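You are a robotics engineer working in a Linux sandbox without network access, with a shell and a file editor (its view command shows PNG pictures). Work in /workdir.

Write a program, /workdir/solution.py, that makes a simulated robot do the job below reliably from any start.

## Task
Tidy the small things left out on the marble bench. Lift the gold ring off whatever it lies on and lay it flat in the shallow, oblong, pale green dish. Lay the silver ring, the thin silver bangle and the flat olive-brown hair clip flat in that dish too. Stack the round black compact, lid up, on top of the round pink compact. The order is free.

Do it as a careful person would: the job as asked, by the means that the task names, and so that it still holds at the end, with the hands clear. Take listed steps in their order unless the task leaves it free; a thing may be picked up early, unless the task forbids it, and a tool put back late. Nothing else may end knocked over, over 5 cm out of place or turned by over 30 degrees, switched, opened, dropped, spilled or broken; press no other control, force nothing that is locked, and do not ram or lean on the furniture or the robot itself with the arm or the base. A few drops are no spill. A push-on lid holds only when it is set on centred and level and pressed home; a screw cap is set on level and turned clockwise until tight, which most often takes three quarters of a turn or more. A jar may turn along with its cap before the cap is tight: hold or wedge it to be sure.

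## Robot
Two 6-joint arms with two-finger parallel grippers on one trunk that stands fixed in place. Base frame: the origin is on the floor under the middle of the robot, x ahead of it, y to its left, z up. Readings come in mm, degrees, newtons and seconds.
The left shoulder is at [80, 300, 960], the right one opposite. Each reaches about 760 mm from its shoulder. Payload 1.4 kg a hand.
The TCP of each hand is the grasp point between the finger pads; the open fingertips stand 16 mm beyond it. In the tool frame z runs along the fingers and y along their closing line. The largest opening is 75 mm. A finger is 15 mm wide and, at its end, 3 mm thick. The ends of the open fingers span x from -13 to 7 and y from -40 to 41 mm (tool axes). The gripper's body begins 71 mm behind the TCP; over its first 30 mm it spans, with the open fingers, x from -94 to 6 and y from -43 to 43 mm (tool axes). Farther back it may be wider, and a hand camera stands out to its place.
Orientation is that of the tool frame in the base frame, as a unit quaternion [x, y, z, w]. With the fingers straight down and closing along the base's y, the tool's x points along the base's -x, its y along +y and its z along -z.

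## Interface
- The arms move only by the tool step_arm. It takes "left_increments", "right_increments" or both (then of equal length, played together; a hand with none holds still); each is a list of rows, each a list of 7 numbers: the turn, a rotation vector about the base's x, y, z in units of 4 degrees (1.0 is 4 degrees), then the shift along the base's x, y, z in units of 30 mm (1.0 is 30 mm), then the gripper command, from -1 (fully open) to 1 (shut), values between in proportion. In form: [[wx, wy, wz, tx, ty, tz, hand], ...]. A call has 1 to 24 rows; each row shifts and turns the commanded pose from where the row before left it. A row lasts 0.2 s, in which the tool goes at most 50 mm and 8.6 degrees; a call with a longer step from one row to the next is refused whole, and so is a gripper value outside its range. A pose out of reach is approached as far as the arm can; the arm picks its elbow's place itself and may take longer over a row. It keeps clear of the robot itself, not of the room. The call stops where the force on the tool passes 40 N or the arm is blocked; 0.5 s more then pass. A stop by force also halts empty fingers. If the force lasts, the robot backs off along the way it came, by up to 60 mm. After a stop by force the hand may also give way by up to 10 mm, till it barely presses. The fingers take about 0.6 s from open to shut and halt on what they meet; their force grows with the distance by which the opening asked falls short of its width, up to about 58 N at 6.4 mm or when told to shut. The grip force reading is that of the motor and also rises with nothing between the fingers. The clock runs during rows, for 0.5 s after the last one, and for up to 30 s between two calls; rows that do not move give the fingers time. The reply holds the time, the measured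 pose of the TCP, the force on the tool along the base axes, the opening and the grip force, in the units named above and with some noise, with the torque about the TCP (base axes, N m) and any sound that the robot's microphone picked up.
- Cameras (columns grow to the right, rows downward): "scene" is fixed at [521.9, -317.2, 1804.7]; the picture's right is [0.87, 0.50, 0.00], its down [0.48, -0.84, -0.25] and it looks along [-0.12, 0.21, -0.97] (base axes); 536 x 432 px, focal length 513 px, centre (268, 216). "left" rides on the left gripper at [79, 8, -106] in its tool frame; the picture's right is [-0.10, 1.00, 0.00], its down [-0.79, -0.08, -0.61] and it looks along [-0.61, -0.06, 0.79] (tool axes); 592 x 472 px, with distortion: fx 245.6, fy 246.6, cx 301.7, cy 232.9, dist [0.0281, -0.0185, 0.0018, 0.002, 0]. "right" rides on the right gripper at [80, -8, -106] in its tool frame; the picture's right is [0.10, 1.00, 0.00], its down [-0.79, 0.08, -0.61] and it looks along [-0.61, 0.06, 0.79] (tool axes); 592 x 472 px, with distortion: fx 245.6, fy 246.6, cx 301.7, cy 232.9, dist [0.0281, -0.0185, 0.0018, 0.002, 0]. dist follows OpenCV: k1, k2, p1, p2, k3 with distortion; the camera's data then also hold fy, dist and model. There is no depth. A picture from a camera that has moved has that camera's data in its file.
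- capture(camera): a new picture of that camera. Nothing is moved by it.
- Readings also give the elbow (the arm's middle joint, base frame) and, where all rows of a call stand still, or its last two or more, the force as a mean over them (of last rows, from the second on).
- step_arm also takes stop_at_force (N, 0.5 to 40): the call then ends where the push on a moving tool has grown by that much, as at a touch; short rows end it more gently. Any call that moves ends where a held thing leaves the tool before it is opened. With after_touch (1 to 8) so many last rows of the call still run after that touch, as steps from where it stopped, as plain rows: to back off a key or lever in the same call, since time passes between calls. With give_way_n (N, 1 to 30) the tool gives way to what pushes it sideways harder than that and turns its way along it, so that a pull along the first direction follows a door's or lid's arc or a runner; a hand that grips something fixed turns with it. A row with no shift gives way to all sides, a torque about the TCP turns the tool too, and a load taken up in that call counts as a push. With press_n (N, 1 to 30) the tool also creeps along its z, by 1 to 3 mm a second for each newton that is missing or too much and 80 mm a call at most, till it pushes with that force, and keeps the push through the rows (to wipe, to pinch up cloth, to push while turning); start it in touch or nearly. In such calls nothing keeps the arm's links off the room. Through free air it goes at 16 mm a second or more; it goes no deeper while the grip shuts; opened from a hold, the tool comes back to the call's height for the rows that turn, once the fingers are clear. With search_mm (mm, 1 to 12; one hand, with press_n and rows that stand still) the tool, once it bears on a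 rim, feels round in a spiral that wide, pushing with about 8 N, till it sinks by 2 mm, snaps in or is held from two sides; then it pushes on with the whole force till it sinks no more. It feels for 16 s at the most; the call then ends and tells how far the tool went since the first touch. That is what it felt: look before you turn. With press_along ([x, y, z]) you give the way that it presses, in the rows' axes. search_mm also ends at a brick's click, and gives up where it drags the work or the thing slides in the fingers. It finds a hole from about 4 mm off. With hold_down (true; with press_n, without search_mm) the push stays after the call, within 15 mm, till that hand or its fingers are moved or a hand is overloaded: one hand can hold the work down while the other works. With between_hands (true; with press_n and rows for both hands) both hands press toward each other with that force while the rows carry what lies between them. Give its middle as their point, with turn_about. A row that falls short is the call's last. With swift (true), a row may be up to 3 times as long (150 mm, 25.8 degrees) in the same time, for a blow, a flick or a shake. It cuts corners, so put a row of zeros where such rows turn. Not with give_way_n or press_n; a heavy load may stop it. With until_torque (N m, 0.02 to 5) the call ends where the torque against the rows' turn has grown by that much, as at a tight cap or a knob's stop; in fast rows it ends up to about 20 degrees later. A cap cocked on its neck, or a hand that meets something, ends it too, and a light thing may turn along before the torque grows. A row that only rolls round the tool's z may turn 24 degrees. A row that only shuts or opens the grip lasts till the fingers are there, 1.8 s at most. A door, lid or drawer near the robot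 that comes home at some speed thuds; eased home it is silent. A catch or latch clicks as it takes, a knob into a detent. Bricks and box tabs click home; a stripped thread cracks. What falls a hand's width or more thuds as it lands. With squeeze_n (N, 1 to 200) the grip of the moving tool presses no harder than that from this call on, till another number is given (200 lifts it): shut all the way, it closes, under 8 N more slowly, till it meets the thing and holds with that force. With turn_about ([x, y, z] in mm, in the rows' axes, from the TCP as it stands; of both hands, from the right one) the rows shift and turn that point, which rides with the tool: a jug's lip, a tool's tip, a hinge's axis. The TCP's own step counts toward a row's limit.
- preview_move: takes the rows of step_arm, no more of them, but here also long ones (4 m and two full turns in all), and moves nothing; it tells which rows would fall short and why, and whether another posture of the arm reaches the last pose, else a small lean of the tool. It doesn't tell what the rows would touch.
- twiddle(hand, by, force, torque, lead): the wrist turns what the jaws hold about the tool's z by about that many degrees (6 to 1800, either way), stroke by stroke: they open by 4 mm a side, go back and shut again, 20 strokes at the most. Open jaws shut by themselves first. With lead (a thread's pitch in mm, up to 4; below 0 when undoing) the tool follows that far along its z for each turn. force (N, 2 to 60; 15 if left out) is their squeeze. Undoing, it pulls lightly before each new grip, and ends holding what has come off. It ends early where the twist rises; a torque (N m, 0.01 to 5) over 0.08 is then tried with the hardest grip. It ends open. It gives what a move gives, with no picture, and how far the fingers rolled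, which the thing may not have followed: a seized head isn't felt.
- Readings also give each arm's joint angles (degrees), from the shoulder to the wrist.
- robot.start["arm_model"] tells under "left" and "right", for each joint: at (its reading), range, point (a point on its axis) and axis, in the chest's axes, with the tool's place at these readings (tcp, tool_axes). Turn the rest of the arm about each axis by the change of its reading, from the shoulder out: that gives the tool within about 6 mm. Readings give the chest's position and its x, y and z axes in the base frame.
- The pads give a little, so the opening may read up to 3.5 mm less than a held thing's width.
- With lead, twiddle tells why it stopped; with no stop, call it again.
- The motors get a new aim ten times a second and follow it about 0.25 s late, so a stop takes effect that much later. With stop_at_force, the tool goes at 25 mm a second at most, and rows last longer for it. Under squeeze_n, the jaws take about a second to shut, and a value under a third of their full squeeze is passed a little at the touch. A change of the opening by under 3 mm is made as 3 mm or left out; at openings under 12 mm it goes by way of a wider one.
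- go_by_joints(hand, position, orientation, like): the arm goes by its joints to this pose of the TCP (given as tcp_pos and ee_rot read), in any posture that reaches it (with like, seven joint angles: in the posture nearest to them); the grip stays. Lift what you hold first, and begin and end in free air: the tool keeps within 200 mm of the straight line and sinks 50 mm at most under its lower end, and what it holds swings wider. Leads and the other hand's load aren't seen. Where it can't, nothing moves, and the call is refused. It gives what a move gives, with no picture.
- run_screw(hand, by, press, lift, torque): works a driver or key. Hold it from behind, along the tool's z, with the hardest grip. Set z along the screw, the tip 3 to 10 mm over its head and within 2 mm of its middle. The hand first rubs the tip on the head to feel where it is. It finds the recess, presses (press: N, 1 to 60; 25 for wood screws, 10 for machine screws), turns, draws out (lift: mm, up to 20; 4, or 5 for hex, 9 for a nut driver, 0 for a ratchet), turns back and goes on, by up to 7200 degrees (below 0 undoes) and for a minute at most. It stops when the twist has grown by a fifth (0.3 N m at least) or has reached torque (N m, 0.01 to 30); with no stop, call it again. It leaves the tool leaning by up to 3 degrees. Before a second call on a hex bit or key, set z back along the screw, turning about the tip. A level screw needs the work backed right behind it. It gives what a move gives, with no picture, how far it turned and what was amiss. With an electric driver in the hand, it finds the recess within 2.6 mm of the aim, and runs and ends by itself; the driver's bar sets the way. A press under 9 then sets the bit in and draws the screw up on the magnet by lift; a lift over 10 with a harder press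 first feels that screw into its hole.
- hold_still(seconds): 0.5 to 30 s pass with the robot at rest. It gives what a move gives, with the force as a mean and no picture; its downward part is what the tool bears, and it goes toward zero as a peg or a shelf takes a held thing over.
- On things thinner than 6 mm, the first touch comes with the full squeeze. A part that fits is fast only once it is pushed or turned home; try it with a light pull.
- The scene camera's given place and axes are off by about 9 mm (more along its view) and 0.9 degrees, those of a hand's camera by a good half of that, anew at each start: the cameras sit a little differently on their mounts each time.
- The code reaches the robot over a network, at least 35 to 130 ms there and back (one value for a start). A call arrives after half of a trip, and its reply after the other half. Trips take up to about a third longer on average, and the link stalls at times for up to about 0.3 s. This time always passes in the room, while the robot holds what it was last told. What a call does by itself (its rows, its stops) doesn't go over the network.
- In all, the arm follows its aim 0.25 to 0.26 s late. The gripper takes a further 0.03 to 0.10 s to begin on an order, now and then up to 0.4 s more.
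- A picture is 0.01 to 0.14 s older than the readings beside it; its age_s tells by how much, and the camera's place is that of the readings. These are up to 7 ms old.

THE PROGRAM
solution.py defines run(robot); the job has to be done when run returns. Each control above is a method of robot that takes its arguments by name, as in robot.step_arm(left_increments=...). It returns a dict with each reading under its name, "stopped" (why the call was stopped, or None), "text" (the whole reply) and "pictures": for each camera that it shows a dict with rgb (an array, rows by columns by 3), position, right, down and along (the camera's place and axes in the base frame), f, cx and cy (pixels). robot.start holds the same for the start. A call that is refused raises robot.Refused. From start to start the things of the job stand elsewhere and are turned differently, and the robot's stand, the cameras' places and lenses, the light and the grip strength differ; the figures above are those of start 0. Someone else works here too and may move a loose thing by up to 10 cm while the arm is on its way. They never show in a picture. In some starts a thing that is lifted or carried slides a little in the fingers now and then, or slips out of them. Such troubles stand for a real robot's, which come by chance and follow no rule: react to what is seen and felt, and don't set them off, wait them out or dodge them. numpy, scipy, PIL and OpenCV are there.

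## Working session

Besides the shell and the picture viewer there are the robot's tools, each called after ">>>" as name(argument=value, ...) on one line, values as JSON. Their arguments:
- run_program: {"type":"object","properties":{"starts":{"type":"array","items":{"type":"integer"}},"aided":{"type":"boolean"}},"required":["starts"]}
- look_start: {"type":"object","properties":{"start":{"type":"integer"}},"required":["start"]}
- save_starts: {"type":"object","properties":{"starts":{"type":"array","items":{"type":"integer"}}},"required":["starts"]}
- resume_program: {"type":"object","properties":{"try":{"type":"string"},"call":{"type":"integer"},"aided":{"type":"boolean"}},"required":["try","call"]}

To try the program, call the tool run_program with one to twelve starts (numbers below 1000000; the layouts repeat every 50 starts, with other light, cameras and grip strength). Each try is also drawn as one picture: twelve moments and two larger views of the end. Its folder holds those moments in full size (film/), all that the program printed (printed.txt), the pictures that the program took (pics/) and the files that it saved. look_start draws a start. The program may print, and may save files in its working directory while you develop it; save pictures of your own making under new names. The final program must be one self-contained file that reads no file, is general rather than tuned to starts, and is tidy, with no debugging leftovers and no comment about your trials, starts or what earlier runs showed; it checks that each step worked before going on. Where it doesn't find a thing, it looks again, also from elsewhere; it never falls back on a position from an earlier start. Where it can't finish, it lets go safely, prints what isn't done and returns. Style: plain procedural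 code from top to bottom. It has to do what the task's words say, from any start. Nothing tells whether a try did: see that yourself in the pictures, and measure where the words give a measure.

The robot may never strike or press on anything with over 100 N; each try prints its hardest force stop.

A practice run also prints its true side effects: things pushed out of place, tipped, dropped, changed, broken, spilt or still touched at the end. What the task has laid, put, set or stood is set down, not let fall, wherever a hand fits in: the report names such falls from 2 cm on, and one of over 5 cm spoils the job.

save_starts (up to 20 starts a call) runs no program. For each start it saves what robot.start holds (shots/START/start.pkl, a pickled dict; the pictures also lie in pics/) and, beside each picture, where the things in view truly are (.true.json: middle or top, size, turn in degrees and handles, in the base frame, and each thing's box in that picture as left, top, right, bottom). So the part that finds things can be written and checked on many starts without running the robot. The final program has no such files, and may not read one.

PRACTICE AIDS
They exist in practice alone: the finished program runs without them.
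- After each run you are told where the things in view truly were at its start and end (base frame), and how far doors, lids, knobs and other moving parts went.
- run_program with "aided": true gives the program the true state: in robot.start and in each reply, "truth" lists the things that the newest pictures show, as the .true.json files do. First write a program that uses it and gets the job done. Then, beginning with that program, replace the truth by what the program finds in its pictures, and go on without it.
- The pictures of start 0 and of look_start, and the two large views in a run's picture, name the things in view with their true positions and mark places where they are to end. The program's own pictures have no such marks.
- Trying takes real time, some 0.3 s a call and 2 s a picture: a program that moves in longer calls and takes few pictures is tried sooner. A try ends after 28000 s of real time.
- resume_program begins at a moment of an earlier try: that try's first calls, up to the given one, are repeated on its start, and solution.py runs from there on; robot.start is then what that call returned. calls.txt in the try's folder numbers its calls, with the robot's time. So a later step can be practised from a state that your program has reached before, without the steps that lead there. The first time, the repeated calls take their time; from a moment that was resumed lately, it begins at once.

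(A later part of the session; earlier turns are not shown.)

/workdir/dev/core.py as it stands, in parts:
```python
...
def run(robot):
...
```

```bash
cd /workdir && sed -n 1130,1660p solution.py
```

```text
        mark_clutter(world)
    else:
        balance(view, world.chart.points[world.chart.bare > 0][::9])
    review(world, view, missing(world))


def place_on_bench(world, inward, y):
    return np.array([np.polyval(world.chart.edge, y) + inward, y, BENCH])


def calibrate(world, arm):
    """Look at the bench from a few places, to learn where the fingertips and the camera really are."""
    for inward, y in ((130, 270), (100, 90), (170, 180), (80, 330), (190, 40), (90, 200), (60, 130)):
        view = look_at(world, arm, place_on_bench(world, inward, y * SIDES[arm.name]), 130)
        if len(arm.sightings) >= 2:
            review(world, view, THINGS)
        if arm.calibrated:
            return


def seek(world, name):
    """Look for a missing thing: round where it was last, then in the scene picture, then all over.
    A ring is taken to lie awry only once no flat one has been found."""
    if name in world.last_seen:
        view = look_over(world, world.last_seen[name], 125)
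        review(world, view, [name])
        review(world, view, {"dish", "pink"} - {name})
    if name not in world.at:
        survey(world)
    for inward, y in ((200, 90), (110, 210), (130, 400), (80, -30), (200, -110), (110, -230), (130, -400)):
        if name not in world.at:
            review(world, look_over(world, place_on_bench(world, inward, y), 145), missing(world))
    if name not in world.at and is_ring(name):
        world.awry.add(name)


# ---------------------------------------------------------------- planning

def ahead_of_tips(lean):
    """How far ahead of the fingertips' lowest corner a thing is best gripped."""
    return np.interp(lean, (0, 0.8), (4.5, 1.0))


def clearance(world, name, points):
    """For each set of points, the least distance to the bench's things other than the named one."""
    gap = np.maximum(on_map(world.chart, world.chart.room, points), (points[..., 2] - BENCH - 30) / 12)
    for other, pose in world.at.items():
        if other != name:
            above = points[..., 2] - top_of(other, pose)
            beside = gap_to(other, pose, points)
            carries = (other in ("pink", "black")) & (np.abs(points[..., 2].min(-1, keepdims=True) - pose[2] - 18) < 1)
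            gap = np.minimum(gap, np.where(carries, 99, np.maximum(beside, above)))
    return gap.min(-1)


def crowding(gap, wanted=6.0):
    return 1.5 * np.maximum(0, wanted - gap) + 6 * np.maximum(0, 2 - gap)


def finger_room(world, move, tips, axes, opening):
    """For each pose of the hand, how far the fingers keep from other things while they close on the thing."""
    sections = [(back, opening) for back in (0, 7, 14, 27, 45, 68)] + [(back, move.width) for back in (0, 14)]
    body = np.array([corner for side in (-1, 1) for section in sections for corner in finger_section(*section, side)])
    return clearance(world, move.name, tips[..., None, :] + body @ np.swapaxes(axes, -1, -2))


def stance_costs(world, move, middles, headings, lean, opening):
    """The cost of having the fingers round a thing at each of these places and headings."""
    arm, axes = move.arm, tool_axes(headings, lean)
    tips = middles - level(headings) * (ahead_of_tips(lean) + move.inset)
    costs = strain(arm, *as_read(arm, np.c_[tips[:, :2], np.maximum(tips[:, 2] + 16, BENCH + CARRY)], axes))
    good = np.isfinite(costs)
    if good.any():
        camera = tips[good, None] - (axes[good] @ arm.tips)[:, None] - 8 * level(headings[good])[:, None]
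        camera_gap = np.minimum(clearance(world, move.name, camera), camera[:, 0, 2] - BENCH) - 14
        costs[good] += (crowding(finger_room(world, move, tips[good], axes[good], opening)) + crowding(camera_gap)
                        + 1.6 * np.abs(wrapped(headings - heading_to(arm, tips)))[good] ** 2)
    return costs


def room_in_dish(world, name, poses):
    """How far a thing at these poses keeps within the flat floor of the dish."""
    u, v = in_frame_of(world.at["dish"], outline(name, poses)[0])
    return np.minimum(DISH_ROOM[0] - np.abs(u), DISH_ROOM[1] - np.abs(v)).min(-1)


def room_from(world, others, name, poses):
    """How far a thing at these poses keeps from those of the others that are to be moved."""
    points, gap = outline(name, poses)[0], np.full(len(poses), 99.0)
    for other in set(JOBS) & set(others) - {name}:
        if name == "bangle" and is_ring(other):
            gap = np.minimum(gap, np.abs(length(poses[:, :2] - world.at[other][:2]) - 32) - 12.5)
        else:
            gap = np.minimum(gap, gap_to(other, world.at[other], points).min(-1))
    return gap


def goal_of(name):
    return "pink" if name == "black" else "dish"


def is_done(world, name):
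    if name not in world.at or goal_of(name) not in world.at or not is_flat(world.at[name]):
        return False
    pose = world.at[name]
    if name == "black":
        return length(pose[:2] - world.at["pink"][:2]) < 7
    return (pose[2] < BENCH + DISH_FLOOR + 2 and room_in_dish(world, name, pose[None])[0] > -5
            and room_from(world, laid_before(world, name), name, pose[None])[0] > -2)


def destinations(world, move):
    """Poses at which a thing may be set down, the hand's heading for each, and their costs."""
    arm, name, goal = move.arm, move.name, world.at[goal_of(move.name)]
    if move.relay_to is not None:
        middles = combinations(np.arange(330, 640, 12.0), np.arange(-220, 221, 12.0), [BENCH])
        middles = middles[from_edge(world.chart, middles) > THINGS[name]["half"][0] + 25]
    elif name == "black":
        middles = goal[None, :3] + UP * THINGS["pink"]["tall"][0]
    else:
        shifts = combinations(np.arange(-54, 55, 3.0), np.arange(-30, 31, 3.0), [DISH_FLOOR])
        middles = goal[:3] + shifts @ turn(UP * goal[3]).T
    swings = np.radians([-30, 0, 30] if move.relay_to is not None else [-60, -45, -30, -18, -9, 0, 9, 18, 30, 45, 60])
    headings = (heading_to(arm, middles)[:, None] + swings).ravel()
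    poses = flat_poses(np.repeat(middles, len(swings), 0), headings + move.twist)
    if move.relay_to is not None:
        gap = np.min([clearance(world, name, outline(name, poses)[0])]
                     + [outside(other, world.at[other], poses) for other in ("dish", "pink") if other in world.at], 0)
        far = np.maximum(0, length(poses[:, :2] - move.relay_to.base[:2]) - 450)
        costs = np.where(gap > 8, crowding(gap, 18) + 0.08 * far, np.inf)
        if name == "clip" and not move.topple:
            costs += 6 * np.sin(poses[:, 3] - heading_to(move.relay_to, poses)) ** 2
    elif name == "black":
        costs = np.zeros(len(poses))
    else:
        within, apart = room_in_dish(world, name, poses), room_from(world, world.at, name, poses)
        costs = np.where((within > 0.5) & (apart > 1.5), crowding(within, 4) / 2 + crowding(apart) / 2, np.inf)
        if is_ring(name):
            costs += 0.5 * np.maximum(0, 12 - apart) + 0.3 * np.maximum(0, 7 - within)
        else:
            other = "clip" if name == "bangle" else "bangle"
            if is_done(world, other):
                end = -np.sign(in_frame_of(goal, world.at[other])[0])
            else:
                end = np.sign(in_frame_of(goal, arm.base)[0])
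            inner_end = (end * in_frame_of(goal, outline(name, poses)[0])[0]).min(-1)
            costs += 0.2 * (DISH_ROOM[0] - 2 * THINGS[name]["half"][1] - inner_end)
    usable = np.isfinite(costs)
    return poses[usable], headings[usable], costs[usable]


def choose_destination(world, move, places):
    """Note the best of these places in the move, and give its cost."""
    poses, headings, costs = places
    if not len(poses):
        return np.inf
    opening = min(move.width + 7, FULL_OPENING)
    costs = costs + stance_costs(world, move, poses[:, :3], headings, move.lean + move.topple, opening)
    move.place, move.place_heading = poses[costs.argmin()], headings[costs.argmin()]
    return costs.min()


def grip_of(headings, width, twist=0.0, inset=0.0, topple=0.0, cost=0.0):
    """A way to grip a thing, at any of these headings. Twist is the thing's yaw from the heading, inset how far
    short of its middle it is held, and topple the change of lean that lays it over from its edge."""
    return SimpleNamespace(headings=headings, width=width, twist=twist, inset=inset, topple=topple, cost=cost,
                           opening=min(max(width, 12) + 13, FULL_OPENING), drag=None)


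def grips(arm, name, pose):
    long, short = THINGS[name]["half"]
    if is_round(name):
        swings = np.radians(np.arange(-90, 91, 15 if is_flat(pose) else 5))
        return [grip_of(heading_to(arm, pose) + swings, 2 * short)]
    ways = []
    for twist in (0, np.pi):
        ways.append(grip_of(pose[3:4] - twist, 8.0 if pose[6] else 2 * short, twist, cost=25 * (pose[6] != 0)))
        if is_flat(pose):
            ways.append(grip_of(pose[3:4] - twist, 2 * short, twist, inset=16, cost=3))
    for twist in (-np.pi / 2, np.pi / 2):
        ways.append(grip_of(pose[3:4] - twist, 2 * long, twist, topple=0.8 * np.sin(pose[6]) * np.sin(twist), cost=6))
    return ways


def askew(pose, headings, width):
    """How far below a leaning thing's middle the lower finger has to take it, at these headings."""
    return np.abs(level(headings + np.pi / 2)[..., :2] @ pose[4:6]) * width / 2


def missed(world, name):
    """The hand and heading of each grip that failed on a thing."""
    return [(hand, heading) for what, hand, heading in world.misses if what == name]


def plan_move(world, name, arms, relay_to=None):
    """The best way for one of these arms to take a thing to its goal, or to a free place on the bench
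    where another is to take it on; or None. The hand leans alike at both ends, unless it topples the thing."""
    pose, best = world.at[name], SimpleNamespace(cost=np.inf)
    for arm in arms:
        fit_errors(arm, *as_read(arm, pose[:3] + UP * 30, tool_axes(heading_to(arm, pose), 0.5)))
        tried = np.array([heading for hand, heading in missed(world, name) if hand == arm.name])
        for grip in grips(arm, name, pose):
            places, lower = None, askew(pose, grip.headings, grip.width)
            for degrees in (22, 28, 33, 37, 40, 43, 46, 49, 52, 12, 2):
                move = SimpleNamespace(**vars(grip), name=name, arm=arm, lean=np.radians(degrees), relay_to=relay_to)
                if not -0.06 < move.lean + move.topple < 0.92:
                    continue
                middles = pose[:3] - UP * lower[:, None]
                costs = stance_costs(world, move, middles, grip.headings, move.lean, grip.opening)
                costs += 2.5 * lower + 3 * (np.abs(wrapped(grip.headings[:, None] - tried)) < 0.2).sum(1)
                move.pick_cost, move.pick_heading = costs.min(), grip.headings[costs.argmin()]
                move.cost += move.pick_cost + 0.12 * abs(degrees - 22) + 0.6 * max(0, degrees - 43)
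                if move.cost < best.cost:
                    places = places or destinations(world, move)
                    move.cost += choose_destination(world, move, places)
                    best = move if move.cost < best.cost else best
    return best if np.isfinite(best.cost) else None


def plan_drag(world, name, arms, most):
    """A short drag, with the shut fingers on or in a thing, clear of other things and toward the robot.
    None if it would cost more than the given most."""
    pose, best = world.at[name], None
    shifts = np.vstack([span * level(np.radians(np.arange(0, 360, 20))) for span in (12, 24)])
    ways = outline(name, pose[None])[0] + np.multiply.outer([0.25, 0.5, 0.75, 1], shifts)[:, :, None]
    room = np.minimum(clearance(world, name, ways), from_edge(world.chart, ways).min(-1)).clip(max=20)
    far = np.min([length(pose[:3] + shifts - arm.base) for arm in arms], 0)
    shift = shifts[(room[-1] + room.min(0) - 0.15 * far).argmax()]
    offset = (24 * unit(shift) * (name in ("bangle", "black"))
              + UP * np.mean(THINGS[name]["tall"]) * (name in ("clip", "black")))
    for arm in arms:
        grip = grip_of(heading_to(arm, pose) + np.radians(np.arange(-60, 61, 10)), 0.0)
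        for degrees in range(22, 59, 3):
            move = SimpleNamespace(**vars(grip), name=name, arm=arm, lean=np.radians(degrees))
            costs = sum(stance_costs(world, move, pose[:3] + offset + step, grip.headings, move.lean, 0.0)
                        for step in (0, shift))
            move.cost, move.pick_heading = costs.min() / 2 + 0.12 * degrees, grip.headings[costs.argmin()]
            move.opening, move.drag = FULL_OPENING, (offset, shift)
            if move.cost < most:
                best, most = move, move.cost
    return best


def plan_relay(world, name, arms, direct_cost):
    """A move to a place on the bench from which another grip, by either arm, does clearly better; or None."""
    best, best_cost = None, direct_cost - 8
    for arm in arms:
        move = plan_move(world, name, arms, arm)
        if move is not None and move.cost < best_cost:
            onward = plan_move(SimpleNamespace(**{**vars(world), "at": {**world.at, name: move.place}}), name, [arm])
            if onward is not None and move.cost + onward.cost < best_cost:
                best, best_cost = move, move.cost + onward.cost
    return best


def plan(world, name):
    """The next move for a thing, or None. One that leans or stands on its edge is first laid flat on the bench,
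    and one that is hemmed in or out of reach is first dragged."""
    arms, pose = [arm for arm in world.arms.values() if arm.calibrated], world.at[name]
    move = plan_move(world, name, arms) if is_flat(pose) else None
    if move is None or (move.cost > 16 and name not in world.relayed):
        move = plan_relay(world, name, arms, np.inf if move is None else move.cost) or move
    pick_cost = np.inf if move is None else move.pick_cost
    if pick_cost > (50 if overhang(name, pose) else 22) and world.dragged.count(name) < 3 and not is_done(world, name):
        return plan_drag(world, name, arms, min(pick_cost, 90)) or move
    return move


# ---------------------------------------------------------------- picking and placing

def held_width(world, arm):
    """The width of what the fingers grip; zero if they are empty."""
    width, force = (world.read[arm.name + reading] for reading in ("_gripper_width", "_gripper_force"))
    return width if force > 3 and width > 2.5 else 0.0


def still_there(world, view, name, reach):
    """Look for a thing that is about to be gripped. If it is not seen, it has to be sought anew,
    unless such a search has already found it in this very place."""
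    if spot(world, view, name, reach):
        return True
    if name in world.confirmed and length(world.unseen_at.get(name, np.inf) - world.at[name][:2]) < 6:
        return True
    world.unseen_at[name] = world.at[name][:2]
    forget(world, name)
    return False


def approach(world, move):
    """Bring the open hand close above the thing, checking on the way that it still lies as planned."""
    arm, name, planned = move.arm, move.name, world.at[move.name]
    rise(world, arm, TRAVEL)
    arm.opening = move.opening
    hover(world, arm, planned[:3], move.pick_heading, move.lean, TRAVEL)
    if not still_there(world, look(world, arm), name, 24.0):
        return False
    change = world.at[name] - planned
    turned = wrapped(change[3] + change[6]) if move.topple else wrapped(2 * change[3]) / 2
    if length(change[:2]) > 8 or abs(turned) > 0.17 or length(change[4:6]) + abs(np.sin(change[6])) > 0.16:
        return False
    move.pick_heading += turned
    back, up = (16, 27) if name == "black" else (0, 21 + overhang(name, planned) / 2)
    go(world, arm, grip_point(world, move, back, up), tool_axes(move.pick_heading, move.lean), 12.0)
    return still_there(world, look(world, arm), name, 8.0)


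def grip_point(world, move, back, up):
    """The fingertips' place for gripping the thing, drawn back and raised by so much."""
    pose, behind = world.at[move.name], ahead_of_tips(move.lean) + move.inset + back
    return pose[:3] - level(move.pick_heading) * behind + UP * (up - askew(pose, move.pick_heading, move.width))


def pick_up(world, move):
    """Grip the thing from just above it and lift it. False if the fingers do not hold it then."""
    arm, name, axes = move.arm, move.name, tool_axes(move.pick_heading, move.lean)
    move.origin, tolerance = world.at[name], min(1.5, 0.15 * (move.opening - move.width))
    move.overhang = overhang(name, move.origin)
    if name == "black":
        line_up(world, arm, grip_point(world, move, 16, 22), axes, tolerance)
        for back, up in ((16, 13), (11, 8), (5, 5), (0, 4)):
            go(world, arm, grip_point(world, move, back, up), axes)
        blocked = hand_now(world, arm)[0][2] > move.origin[2] + 10
    else:
        line_up(world, arm, grip_point(world, move, 0, 16), axes, tolerance)
        above = touch_down(world, arm, grip_point(world, move, 0, 0), axes, 2 if move.overhang else 12)
        blocked = above > 0.5 * np.mean(THINGS[name]["tall"]) + 2
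    tips = hand_now(world, arm)[0]
    move.offset, move.sink = dot(move.origin[:3] - tips, level(move.pick_heading)), tips[2] - move.origin[2]
    if not blocked or missed(world, name):
        set_opening(world, arm, 0, squeeze_n=THINGS[name]["squeeze"])
        widest = move.width + (1.2 if is_flat(move.origin) else 4)
        if max(move.width - (7 if move.width < 30 else 10), 0) < held_width(world, arm) < widest:
            world.held, world.moved[name] = move, world.read["t"]
            rise(world, arm, max(CARRY, move.origin[2] - BENCH + 16) + move.sink + move.overhang)
            return True
        set_opening(world, arm, move.opening)
    world.misses.append((name, arm.name, move.pick_heading))
    world.unseen_at.pop(name, None)
    forget(world, name)
    rise(world, arm, TRAVEL)
    return False


def drag(world, move):
    """Rest the shut fingers on or in the thing, and draw it along with a light push."""
    arm, axes, (offset, shift) = move.arm, tool_axes(move.pick_heading, move.lean), move.drag
    tips = grip_point(world, move, 0, 0) + offset
    set_opening(world, arm, 0, squeeze_n=10)
    line_up(world, arm, tips + UP * 14, axes, 1.0)
    above = touch_down(world, arm, tips, axes, 8)
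    send(world, arm, -UP[None] * 7, np.zeros((1, 3)))
    go(world, arm, tips + UP * above + shift, axes)
    world.at[move.name] = world.at[move.name] + np.r_[shift, np.zeros(4)]
    world.dragged.append(move.name)
    rise(world, arm, TRAVEL)


def holding_point(move, place, axes, up):
    """The fingertips' place, with the hand along these axes, when the held thing is so high above a place."""
    return place[:3] + np.cross(UP, axes[:, 1]) * move.offset + UP * (move.sink + up)


def carry(world, move, place, axes):
    """Take the held thing to above a place, as low as clears what lies on the way. False if it slipped out."""
    arm, name = move.arm, move.name
    tips, start_axes = hand_now(world, arm)
    way = route(world, arm, tips, holding_point(move, place, axes, 0), ["dish"] * (name == "black"))
    tops = [top_of(other, pose) for other, pose in world.at.items()
            if other != name and outside(other, pose, way).min() < 45]
    way[:, 2] = max([BENCH + CARRY, *(top + 12 for top in tops)]) + move.sink + move.overhang
    if tips[2] < way[0, 2] - 4 and held_width(world, arm):
        go(world, arm, way[0], start_axes, 7.0)
    arrived = held_width(world, arm) and follow(world, arm, way, axes, 14.0)
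    if not arrived and held_width(world, arm):
        rise(world, arm, way[0, 2] - BENCH)
        go(world, arm, way[-1], axes, 7.0)
    world.at[name] = np.r_[hand_now(world, arm)[0] - holding_point(move, 0 * UP, axes, 0), place[3:]]
    return held_width(world, arm) > 0


def let_go(world, move):
    """Open the fingers a little and draw the hand up, clear of the thing."""
    arm = move.arm
    set_opening(world, arm, max(held_width(world, arm), move.width - 2, 10) + 9)
    world.held = None
    tips, axes = hand_now(world, arm)
    go(world, arm, tips + UP * 26 + np.cross(UP, axes[:, 1]) * (10 if move.name == "black" else 0), axes, 5.0)
    tips = hand_now(world, arm)[0]
    go(world, arm, tips + UP * 45 - level(heading_to(arm, tips)) * 20, axes, 12.0, 30.0)


def set_down(world, move, place, axes):
    """Lower the held thing onto a place and let it go there. False if it slipped out before."""
    arm = move.arm
    above = hand_now(world, arm)[0][2] - holding_point(move, place, axes, 0)[2]
    line_up(world, arm, holding_point(move, place, axes, np.clip(above - 4, 12, 26)), axes, 1.3)
    touch_down(world, arm, holding_point(move, place, axes, 0), axes, 0)
    held = held_width(world, arm) > 0
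    world.at[move.name] = np.r_[(hand_now(world, arm)[0] - holding_point(move, 0 * UP, axes, 0))[:2], place[2:]]
    if held:
        let_go(world, move)
    return held


def put_back(world, move):
    """Set the held thing down where it came from. False if it slipped out before."""
    axes = tool_axes(move.pick_heading, move.lean)
    return carry(world, move, move.origin, axes) and set_down(world, move, move.origin, axes)


def deliver(world, move):
    """Carry the held thing to its place, see that the goal is still there, and set the thing down.
    If the goal is gone, the thing is put back. False if it slipped out."""
    goal = goal_of(move.name)
    for _ in range(4):
        axes = tool_axes(move.place_heading, move.lean + move.topple)
        if not carry(world, move, move.place, axes):
            return False
        view, before = look(world, move.arm), world.at[goal]
        if move.relay_to is not None:
            world.relayed.add(move.name)
            return set_down(world, move, move.place, axes)
        if not spot(world, view, goal, 15.0):
            forget(world, goal)
            review(world, view, [goal])
            if goal not in world.at:
                break
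        shift = world.at[goal] - before
        if length(shift[:2]) < 6 and abs(np.sin(shift[3])) < 0.06:
            return set_down(world, move, np.r_[move.place[:2] + shift[:2], move.place[2:]], axes)
        if not np.isfinite(choose_destination(world, move, destinations(world, move))):
            break
    return put_back(world, move)


def shift_thing(world, move):
    """One attempt at a planned move, with a look at what came of it."""
    arm, name = move.arm, move.name
    if not approach(world, move):
        return
    if move.drag is not None:
        drag(world, move)
    elif not pick_up(world, move):
        return
    elif deliver(world, move):
        review(world, look(world, arm), [name, goal_of(name)])
    else:
        world.held = None
        world.fallen.add(name)
        forget(world, name)
        rise(world, arm, TRAVEL)


# ---------------------------------------------------------------- the job

def inspect(world):
    """Look closely at the dish, at the compacts and at what is left out, to see that all lies as thought."""
    for name in THINGS:
        if name in world.at and (name not in JOBS or not is_done(world, name)):
            names = [name] + [job for job in JOBS if goal_of(job) == name and is_done(world, job)]
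            review(world, look_over(world, world.at[name], 95), names)
            if name not in world.confirmed:
                forget(world, name)


def next_move(world, attempts):
    """The move for the first thing that is out of its place and can be moved now, or None.
    A thing that fell into its place is laid down anew, if that is easily done.
    What no arm can take is held to be a look-alike, so that the thing is sought elsewhere."""
    lids_bare = (world.moved["gold"] or is_done(world, "gold")) and all(
        pose[2] < BENCH + 16 for other, pose in world.at.items() if other != "black")
    for name in JOBS:
        done, fallen = is_done(world, name), name in world.fallen
        possible = {name, goal_of(name)} <= set(world.at) and (name != "black" or lids_bare)
        if possible and (fallen or not done) and attempts[name] + 2 * len(missed(world, name)) < 20:
            world.fallen.discard(name)
            move = plan(world, name)
            if move is not None and (move.cost < 25 or not done):
                attempts[name] += 1
                return move
            if move is None and not done and not world.moved[name]:
                world.beyond_reach.append((name, world.at[name][:2]))
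                forget(world, name)
    return None


def tidy(world):
    """Seek what is missing and move what is out of place, till a close look finds nothing more to do."""
    survey(world)
    for arm in world.arms.values():
        calibrate(world, arm)
    attempts, searches = dict.fromkeys(JOBS, 0), dict.fromkeys(THINGS, 0)
    inspected = False
    while any(arm.calibrated for arm in world.arms.values()):
        wanted = [name for name in missing(world) if searches[name] < 8]
        if wanted:
            seek(world, wanted[0])
            searches[wanted[0]] += 1 if wanted[0] in world.at else 3
            continue
        move = next_move(world, attempts)
        if move is not None:
            shift_thing(world, move)
        elif inspected and all(searches[name] >= 8 for name in missing(world)):
            return
        else:
            inspect(world)
        inspected = move is None


def run(robot):
    world = SimpleNamespace(
        robot=robot, read=dict(robot.start), arms={hand: describe_arm(robot.start, hand) for hand in SIDES},
        chart=None,                             # the map of the bench top
        at={},                                  # each thing's pose, where that is known
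        confirmed=set(),                        # things that a hand camera has seen at that pose
        last_seen={}, unseen_at={},             # where things were before they were lost, and where they did not show
        mistaken=[], beyond_reach=[],           # places that the scene picture gave wrongly, and those of no use
        moved=dict.fromkeys(THINGS, 0.0),       # when each thing was last lifted
        held=None,                              # the move whose thing is in the hand
        awry=set(), fallen=set(),               # things that may lean on others, and things that slipped out
        misses=[], dragged=[], relayed=set())   # failed grips, drags, and things set down on the way
    try:
        tidy(world)
    except (robot.Refused, ValueError, cv2.error) as trouble:
        print("The work had to stop:", trouble)
        if world.held is not None:
            put_back(world, world.held)
    for arm in world.arms.values():
        park(world, arm)
    left = [THINGS[name]["label"] for name in JOBS if not is_done(world, name)]
    print("Not done: " + ", ".join(left) if left else "All five things are in their places.")
```

```bash
cd /workdir && sed -n 105,200p runs/035_start43/calls.txt | cut -c1-170; echo; sed -n 128,160p runs/035_start41/calls.txt | cut -c1-170; echo; sed -n 143,172p runs/035_start49/calls.txt | cut -c1-170
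```

```text
105 184.5 s step_arm
106 186.1 s step_arm
107 187.5 s step_arm
108 188.5 s step_arm
109 189.5 s step_arm
110 190.5 s step_arm
111 191.4 s step_arm
112 192.4 s step_arm
113 193.2 s step_arm
114 194.2 s step_arm
115 196.4 s step_arm
116 198.4 s step_arm
117 199.5 s hold_still
118 199.5 s capture
119 202.3 s step_arm
120 203.4 s hold_still
121 203.4 s capture
122 205.6 s step_arm
123 206.7 s hold_still
124 206.7 s capture
125 208.4 s step_arm
126 210.0 s step_arm
127 211.4 s step_arm
128 212.8 s step_arm
129 214.2 s step_arm
130 214.9 s step_arm
131 217.1 s step_arm
132 218.1 s step_arm
133 220.1 s step_arm
134 221.5 s step_arm
135 223.7 s step_arm
136 224.7 s hold_still
137 224.8 s capture
138 228.1 s step_arm
139 229.1 s hold_still
140 229.2 s capture
141 231.1 s step_arm
142 232.2 s hold_still
143 232.3 s capture
144 234.2 s step_arm
145 235.6 s step_arm
146 237.2 s step_arm
147 238.6 s step_arm
148 239.9 s step_arm
149 241.3 s step_arm
150 242.1 s step_arm
151 244.9 s step_arm
152 245.9 s step_arm
153 248.1 s step_arm
154 249.4 s step_arm
155 251.8 s step_arm
156 252.9 s hold_still
157 253.0 s capture
158 256.7 s step_arm
159 257.8 s hold_still
160 257.9 s capture
161 260.0 s step_arm
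162 261.2 s hold_still
163 261.2 s capture
164 263.1 s step_arm
165 264.7 s step_arm
166 266.1 s step_arm
167 267.5 s step_arm
168 268.9 s step_arm
169 269.6 s step_arm
170 272.4 s step_arm
171 273.4 s step_arm
172 275.4 s step_arm
173 276.8 s step_arm
174 279.4 s step_arm
175 280.5 s hold_still
176 280.5 s capture
177 284.1 s step_arm
178 285.2 s hold_still
179 285.3 s capture
180 287.4 s step_arm
181 288.5 s hold_still
182 288.6 s capture
183 290.1 s step_arm
184 291.7 s step_arm
185 293.1 s step_arm
186 294.5 s step_arm
187 295.9 s step_arm
188 296.6 s step_arm
189 298.4 s step_arm
190 300.0 s step_arm
191 301.0 s step_arm
192 304.0 s step_arm
193 305.1 s hold_still
194 305.1 s capture
195 307.0 s step_arm
196 308.8 s step_arm
197 310.5 s step_arm
198 311.9 s step_arm
199 312.9 s step_arm
200 315.1 s step_arm

128 226.0 s step_arm
129 227.2 s hold_still
130 227.3 s capture
131 229.2 s step_arm
132 230.9 s step_arm
133 232.3 s step_arm
134 233.8 s step_arm
135 234.6 s step_arm
136 236.7 s step_arm
137 238.3 s step_arm
138 240.1 s step_arm
139 241.7 s step_arm
140 243.2 s step_arm
141 245.4 s step_arm
142 246.5 s hold_still
143 246.7 s capture
144 249.8 s step_arm
145 251.0 s hold_still
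146 251.1 s capture
147 253.3 s step_arm
148 254.7 s hold_still
149 254.8 s capture
150 256.8 s step_arm
151 258.5 s step_arm
152 260.0 s step_arm
153 261.4 s step_arm
154 262.3 s step_arm
155 264.1 s step_arm
156 265.8 s step_arm
157 267.9 s step_arm
158 270.3 s step_arm
159 271.4 s hold_still
160 271.6 s capture

143 235.7 s step_arm
144 236.8 s hold_still
145 236.9 s capture
146 239.2 s step_arm
147 240.8 s step_arm
148 242.4 s step_arm
149 243.8 s step_arm
150 244.8 s step_arm
151 246.8 s step_arm
152 247.8 s step_arm
153 250.4 s step_arm
154 252.7 s step_arm
155 254.6 s step_arm
156 256.0 s step_arm
157 257.6 s step_arm
158 258.7 s hold_still
159 258.8 s capture
160 264.1 s step_arm
161 267.2 s step_arm
162 270.4 s step_arm
163 271.5 s hold_still
164 271.6 s capture
165 273.5 s step_arm
166 274.6 s hold_still
167 274.7 s capture
168 276.4 s step_arm
169 278.0 s step_arm
170 279.6 s step_arm
171 281.2 s step_arm
172 282.8 s step_arm
```

```bash
cd /workdir && cat > /tmp/mont.py <<'EOF'
import sys, cv2, numpy as np
def mont(run, names, out, cols=4):
    ims=[]
    for n in names:
        im=cv2.imread(f"runs/{run}/pics/{n}.png")
        im=im[20:400,100:500].copy()
        cv2.putText(im,f"{run[-2:]} {n}",(5,18),cv2.FONT_HERSHEY_SIMPLEX,0.55,(0,0,255),2)
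        ims.append(im)
    while len(ims)%cols: ims.append(np.zeros_like(ims[0]))
    cv2.imwrite(out,np.vstack([np.hstack(ims[i:i+cols]) for i in range(0,len(ims),cols)]))
mont("035_start43",["144_right","147_right","150_right","165_right","168_right","172_right","187_right","191_right","194_right","208_right","211_right","215_right"],"/tmp/m43.png")
mont("035_start41",["156_left","159_left","173_left","177_left"],"/tmp/m41.png")
mont("035_start49",["172_left","175_left","191_left","197_right"],"/tmp/m49.png")
a=cv2.imread("/tmp/m41.png");b=cv2.imread("/tmp/m49.png");cv2.imwrite("/tmp/m4149.png",np.vstack([a,b]))
EOF
python3 /tmp/mont.py
```

```text
(no output)
```

View /tmp/m43.png

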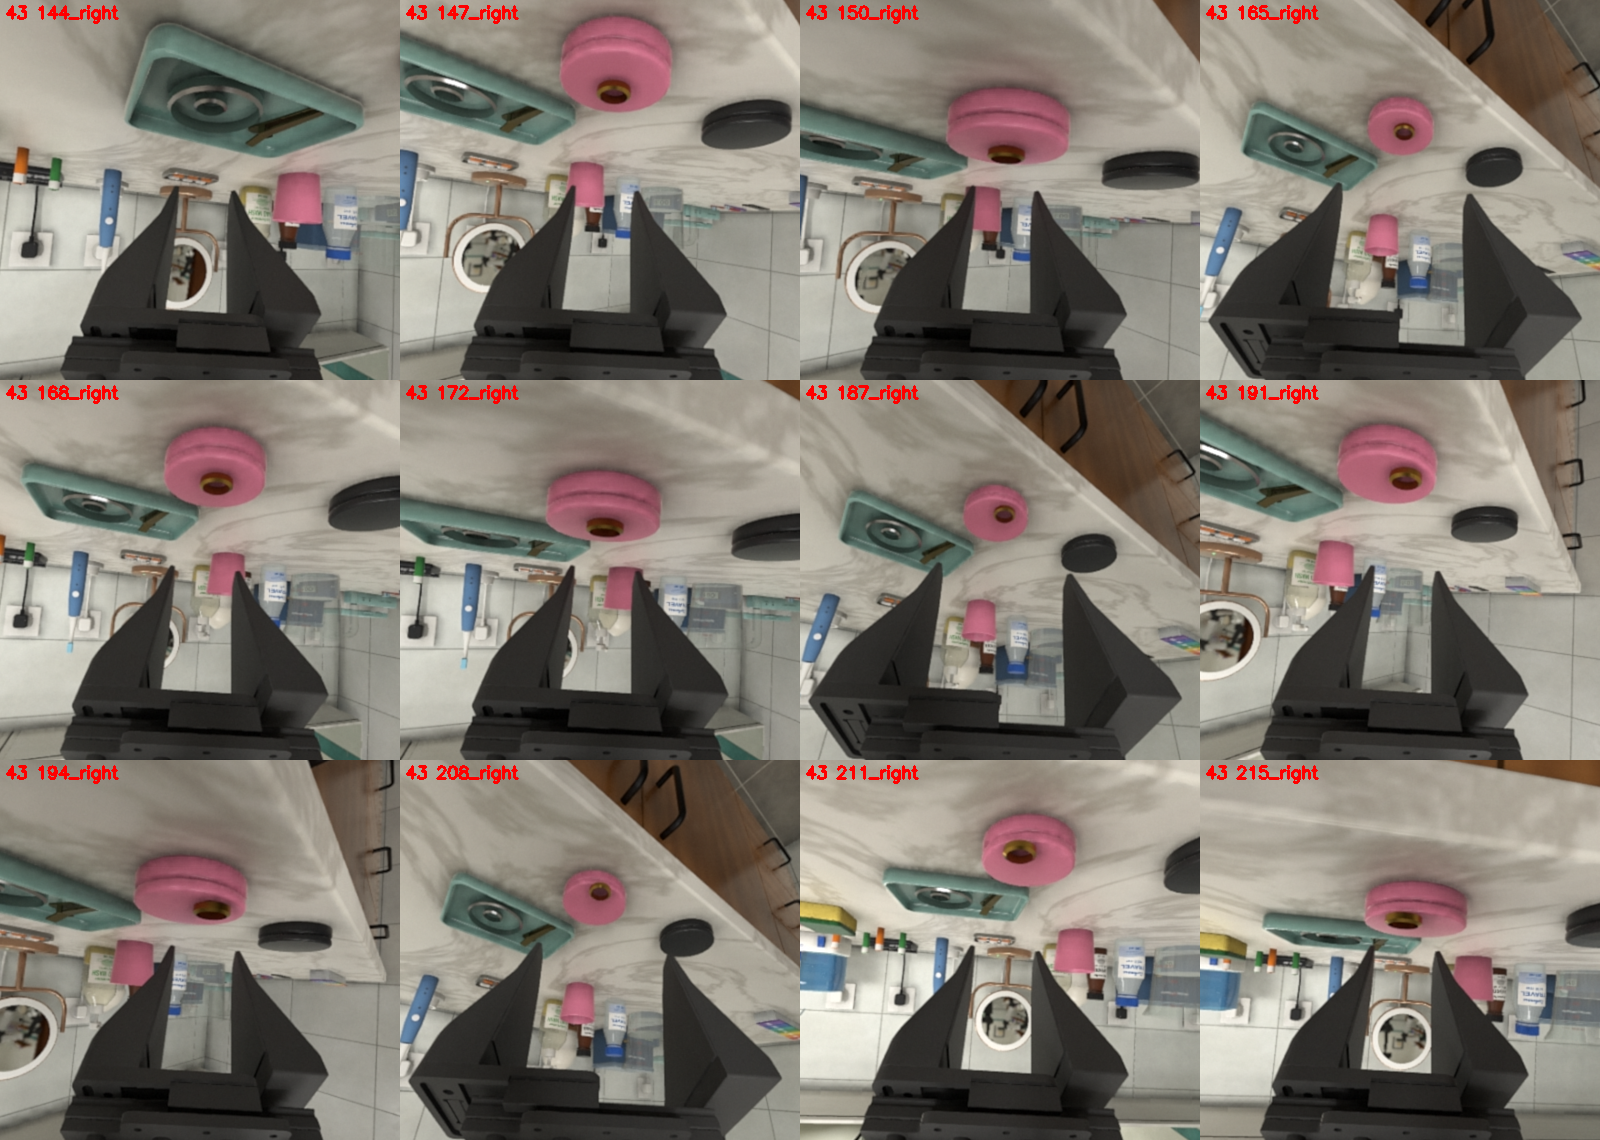

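View /tmp/m4149.png

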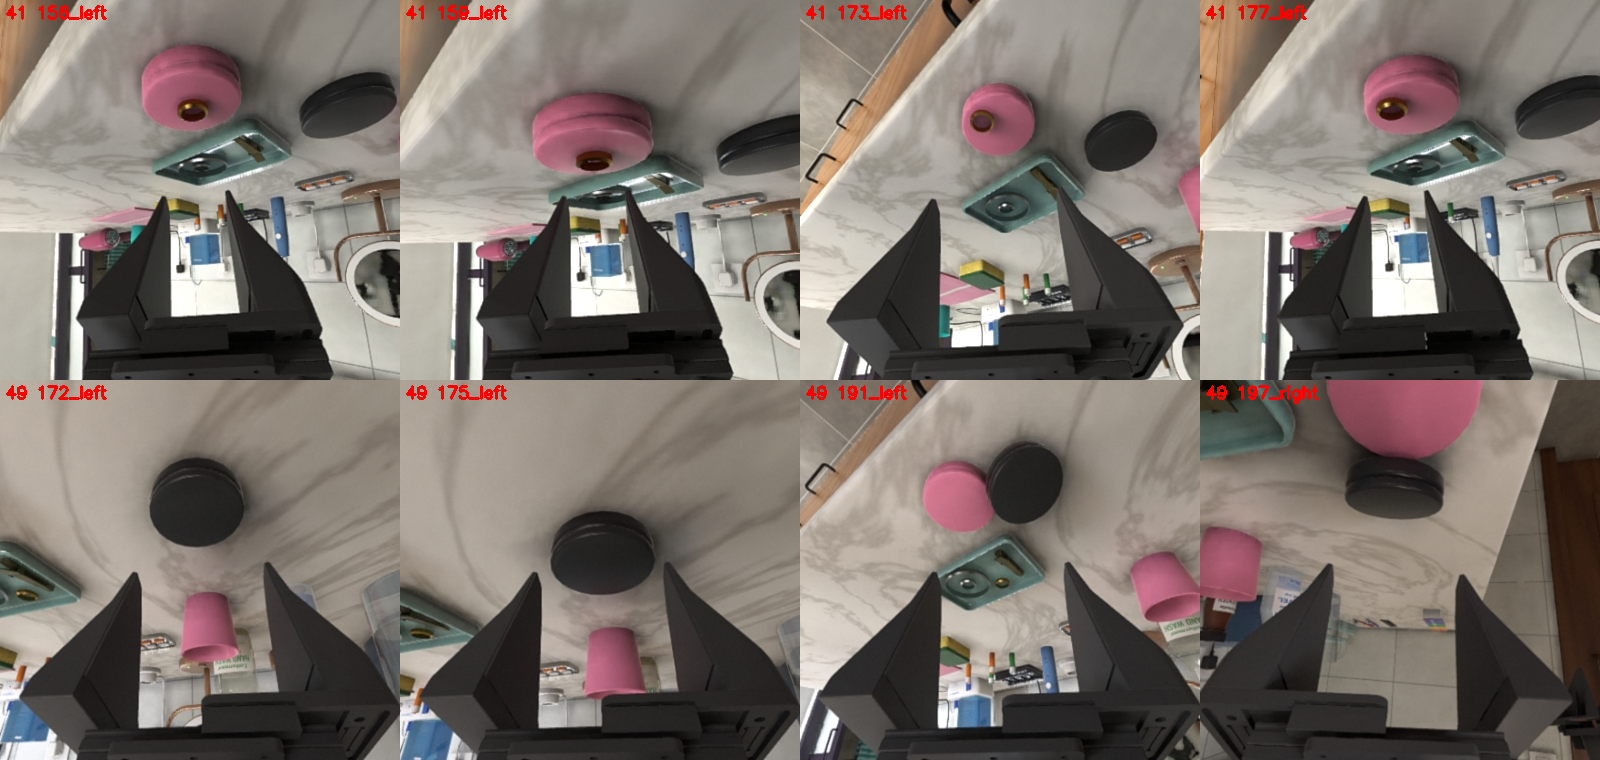

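```bash
cd /workdir
cat > solution.py <<'EOF'
def run(robot):
    s = robot.start
    print(s.get("text"))
    for k in ("stopped", "left_tcp_pos", "left_gripper_width", "left_gripper_force", "right_tcp_pos", "right_gripper_width", "right_gripper_force"):
        print(k, s.get(k))
EOF
grep -n "def touch_down" -A32 bak/final.py; grep -n "def set_opening" -A14 bak/final.py; grep -n "^def rise" -A12 bak/final.py
```

```text
1021:def touch_down(world, arm, tips, axes, beyond):
1022-    """Lower the hand till it rests lightly on something, but at most so far beyond tips.
1023-    Gives by how much it stays above them."""
1024-    height, pressed = hand_now(world, arm)[0][2], 0.0
1025-    for _ in range(14):
1026-        above = height - tips[2]
1027-        step = np.clip(0.55 * above, min(above + beyond, 3.5), 9)
1028-        if above + beyond < 1 or not go(world, arm, np.array([*tips[:2], height - step]), axes):
1029-            break
1030-        sunk = height - hand_now(world, arm)[0][2]
1031-        height, pressed = height - sunk, pressed + step - sunk if sunk < 0.5 * step else 0.0
1032-        if pressed > (2.5 if above - sunk < 2.5 else 5 if above - sunk < 5 else 10):
1033-            send(world, arm, UP[None] * min(pressed, 12), np.zeros((1, 3)))
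1034-            break
1035-    return hand_now(world, arm)[0][2] - tips[2]
1036-
1037-
1038-def rise(world, arm, height):
1039-    """Lift the fingertips to a height over the bench: straight up till they are clear, then also inward."""
1040-    for level_height, step, spare in ((min(height, CARRY + 18), 7.0, 0.0), (height, 15.0, 30.0)):
1041-        tips, axes = hand_now(world, arm)
1042-        if tips[2] < BENCH + level_height - 6:
1043-            go(world, arm, np.array([*tips[:2], BENCH + level_height]), axes, step, spare)
1044-
1045-
1046-def park(world, arm):
1047-    """Swing the arm out to its side, where it hides nothing from the scene camera."""
1048-    if not arm.parked:
1049-        rise(world, arm, 90)
1050-        heading = SIDES[arm.name] * 1.0
1051-        arm.opening = FULL_OPENING
1052-        tcp = np.array([*(arm.base + 230 * level(heading))[:2], BENCH + 150])
1053-        arm.parked = drive(world, arm, tcp, tool_axes(heading, 0.35), 28.0)
970:def set_opening(world, arm, opening, **options):
971-    arm.opening = float(np.clip(opening, 0, FULL_OPENING))
972-    send(world, arm, np.zeros((1, 3)), np.zeros((1, 3)), **options)
973-
974-
975-def drive(world, arm, tcp, axes, step):
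976-    """Bring the readings to this pose along a straight line, easing in and out. Each joint's aim
977-    leads it by its play, and a nearly straight elbow sets a slower pace. False if cut short."""
978-    start, start_axes = read_pose(world.read, arm.name)
979-    shift, spin = tcp - start, turn_of(axes @ start_axes.T)
980-
981-    def angles_at(shares):
982-        return posture(arm, start + shares[:, None] * shift, turn(shares[:, None] * spin) @ start_axes).angles
983-
984-    marks = np.linspace(0, 1, 61)
1038:def rise(world, arm, height):
1039-    """Lift the fingertips to a height over the bench: straight up till they are clear, then also inward."""
1040-    for level_height, step, spare in ((min(height, CARRY + 18), 7.0, 0.0), (height, 15.0, 30.0)):
1041-        tips, axes = hand_now(world, arm)
1042-        if tips[2] < BENCH + level_height - 6:
1043-            go(world, arm, np.array([*tips[:2], BENCH + level_height]), axes, step, spare)
1044-
1045-
1046-def park(world, arm):
1047-    """Swing the arm out to its side, where it hides nothing from the scene camera."""
1048-    if not arm.parked:
1049-        rise(world, arm, 90)
1050-        heading = SIDES[arm.name] * 1.0
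```

>>> resume_program(try="035_start43", call=131)

```text
start 43: the program ran to its end; ended at 217 s after 0 calls; force stops 0; side effects: compact lid is still touched; gold ring is still touched; picture: runs/036_start43/film.png
truly, at the start (base frame, mm): gold ring middle [550.0, 30.0, 871.0], turned -90.0 degrees; jewellery dish top [665.0, -30.0, 854.0], turned -90.0 degrees; silver ring middle [540.0, -40.0, 853.0], turned -164.0 degrees; bangle middle [589.0, -243.0, 854.0], turned -13.0 degrees; hair clip middle [630.0, 252.0, 854.0], turned -44.0 degrees; powder compact middle [532.0, 165.0, 855.0], turned -159.0 degrees; powder compact middle [550.0, 30.0, 855.0], turned -90.0 degrees; compact lid middle [532.0, 165.0, 865.0], turned to -0.0 degrees (shut 0.0, open 115.0); compact lid middle [550.0, 30.0, 865.0], turned to -0.0 degrees (shut 0.0, open 115.0); jewellery dish middle [665.0, -30.0, 858.0], turned -90.0 degrees; hair clip jaw middle [632.0, 250.0, 857.0], turned to -0.0 degrees (shut 0.0, open 28.0); sponge middle [820.0, -260.0, 866.0]
truly, at the end (base frame, mm): gold ring middle [541.0, 27.0, 871.0], turned -76.0 degrees; jewellery dish top [665.0, -30.0, 854.0], turned -90.0 degrees; silver ring middle [662.0, -54.0, 857.0], turned -169.0 degrees; bangle middle [664.0, -49.0, 858.0], turned 5.0 degrees; hair clip middle [660.0, 7.0, 858.0], turned -18.0 degrees; powder compact middle [532.0, 165.0, 855.0], turned -159.0 degrees; powder compact middle [550.0, 30.0, 855.0], turned -90.0 degrees; compact lid middle [550.0, 30.0, 865.0], turned to -0.0 degrees (shut 0.0, open 115.0); hair clip jaw middle [662.0, 6.0, 861.0], turned to -0.0 degrees (shut 0.0, open 28.0); jewellery dish middle [665.0, -30.0, 858.0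], turned -90.0 degrees; compact lid middle [532.0, 165.0, 865.0], turned to -0.0 degrees (shut 0.0, open 115.0); mixing cup middle [800.0, 170.0, 885.0], turned -90.0 degrees; tablet dish middle [905.0, 30.0, 855.0], turned -90.0 degrees; travel bottle middle [810.0, 280.0, 911.0], turned -80.0 degrees; sponge middle [820.0, -260.0, 866.0]; hand wash bottle middle [920.0, 180.0, 917.0], turned -90.0 degrees
truly, parts that move: compact lid turns from 0 (shut) to 115 (open) degrees: -0 at the start, -0 to -0 on the way, -0 at the end; compact lid turns from 0 (shut) to 115 (open) degrees: -0 at the start, -0 to -0 on the way, -0 at the end; hair clip jaw turns from 0 (shut) to 28 (open) degrees: -0 at the start, -0 to -0 on the way, -0 at the end; compact lid turns from 0 (shut) to 115 (open) degrees: -0 at the start, -0 to -0 on the way, -0 at the end; Sunday lid turns from 0 (shut) to 120 (open) degrees: -0 at the start, -0 to -0 on the way, -0 at the end; Saturday lid turns from 0 (shut) to 120 (open) degrees: -0 at the start, -0 to -0 on the way, -0 at the end
t: 217.1
left_tcp_pos: [184.0, 494.8, 1001.8]
left_ee_rot: [-0.473, 0.864, 0.083, 0.152]
left_force: [-0.1, -1.2, -0.1]
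left_mean force: [-0.17, -0.74, -0.54]
left_torque: [0.07, -0.03, 0.01]
left_gripper_width: 74.6
left_gripper_force: 0.2
left_joint angles: [-57.5, -17.6, 0.0, 114.2, 63.4, 89.9, -0.2]
left_elbow: [28.0, 250.0, 1212.0]
right_tcp_pos: [548.4, 36.6, 888.3]
right_ee_rot: [-0.234, 0.874, 0.133, 0.404]
right_force: [-3.9, -2.5, -0.1]
right_mean force: [-2.12, -1.08, 0.63]
right_torque: [0.08, -0.01, 0.0]
right_gripper_width: 0.3
right_gripper_force: 0.1
right_joint angles: [34.6, 42.1, 0.0, 80.2, 7.4, 91.0, 4.1]
right_elbow: [222.1, -188.1, 1156.1]
right joints allow a turn about the tool's z of: [110.0, -120.0]
chest position: [0.1, 0.1, 960.0]
chest axes: [[1.0, 0.0, 0.0], [0.0, 1.0, 0.0], [0.0, 0.0, 1.0]]
stopped None
left_tcp_pos [184.0, 494.8, 1001.8]
left_gripper_width 74.6
left_gripper_force 0.2
right_tcp_pos [548.4, 36.6, 888.3]
right_gripper_width 0.3
right_gripper_force 0.1
```

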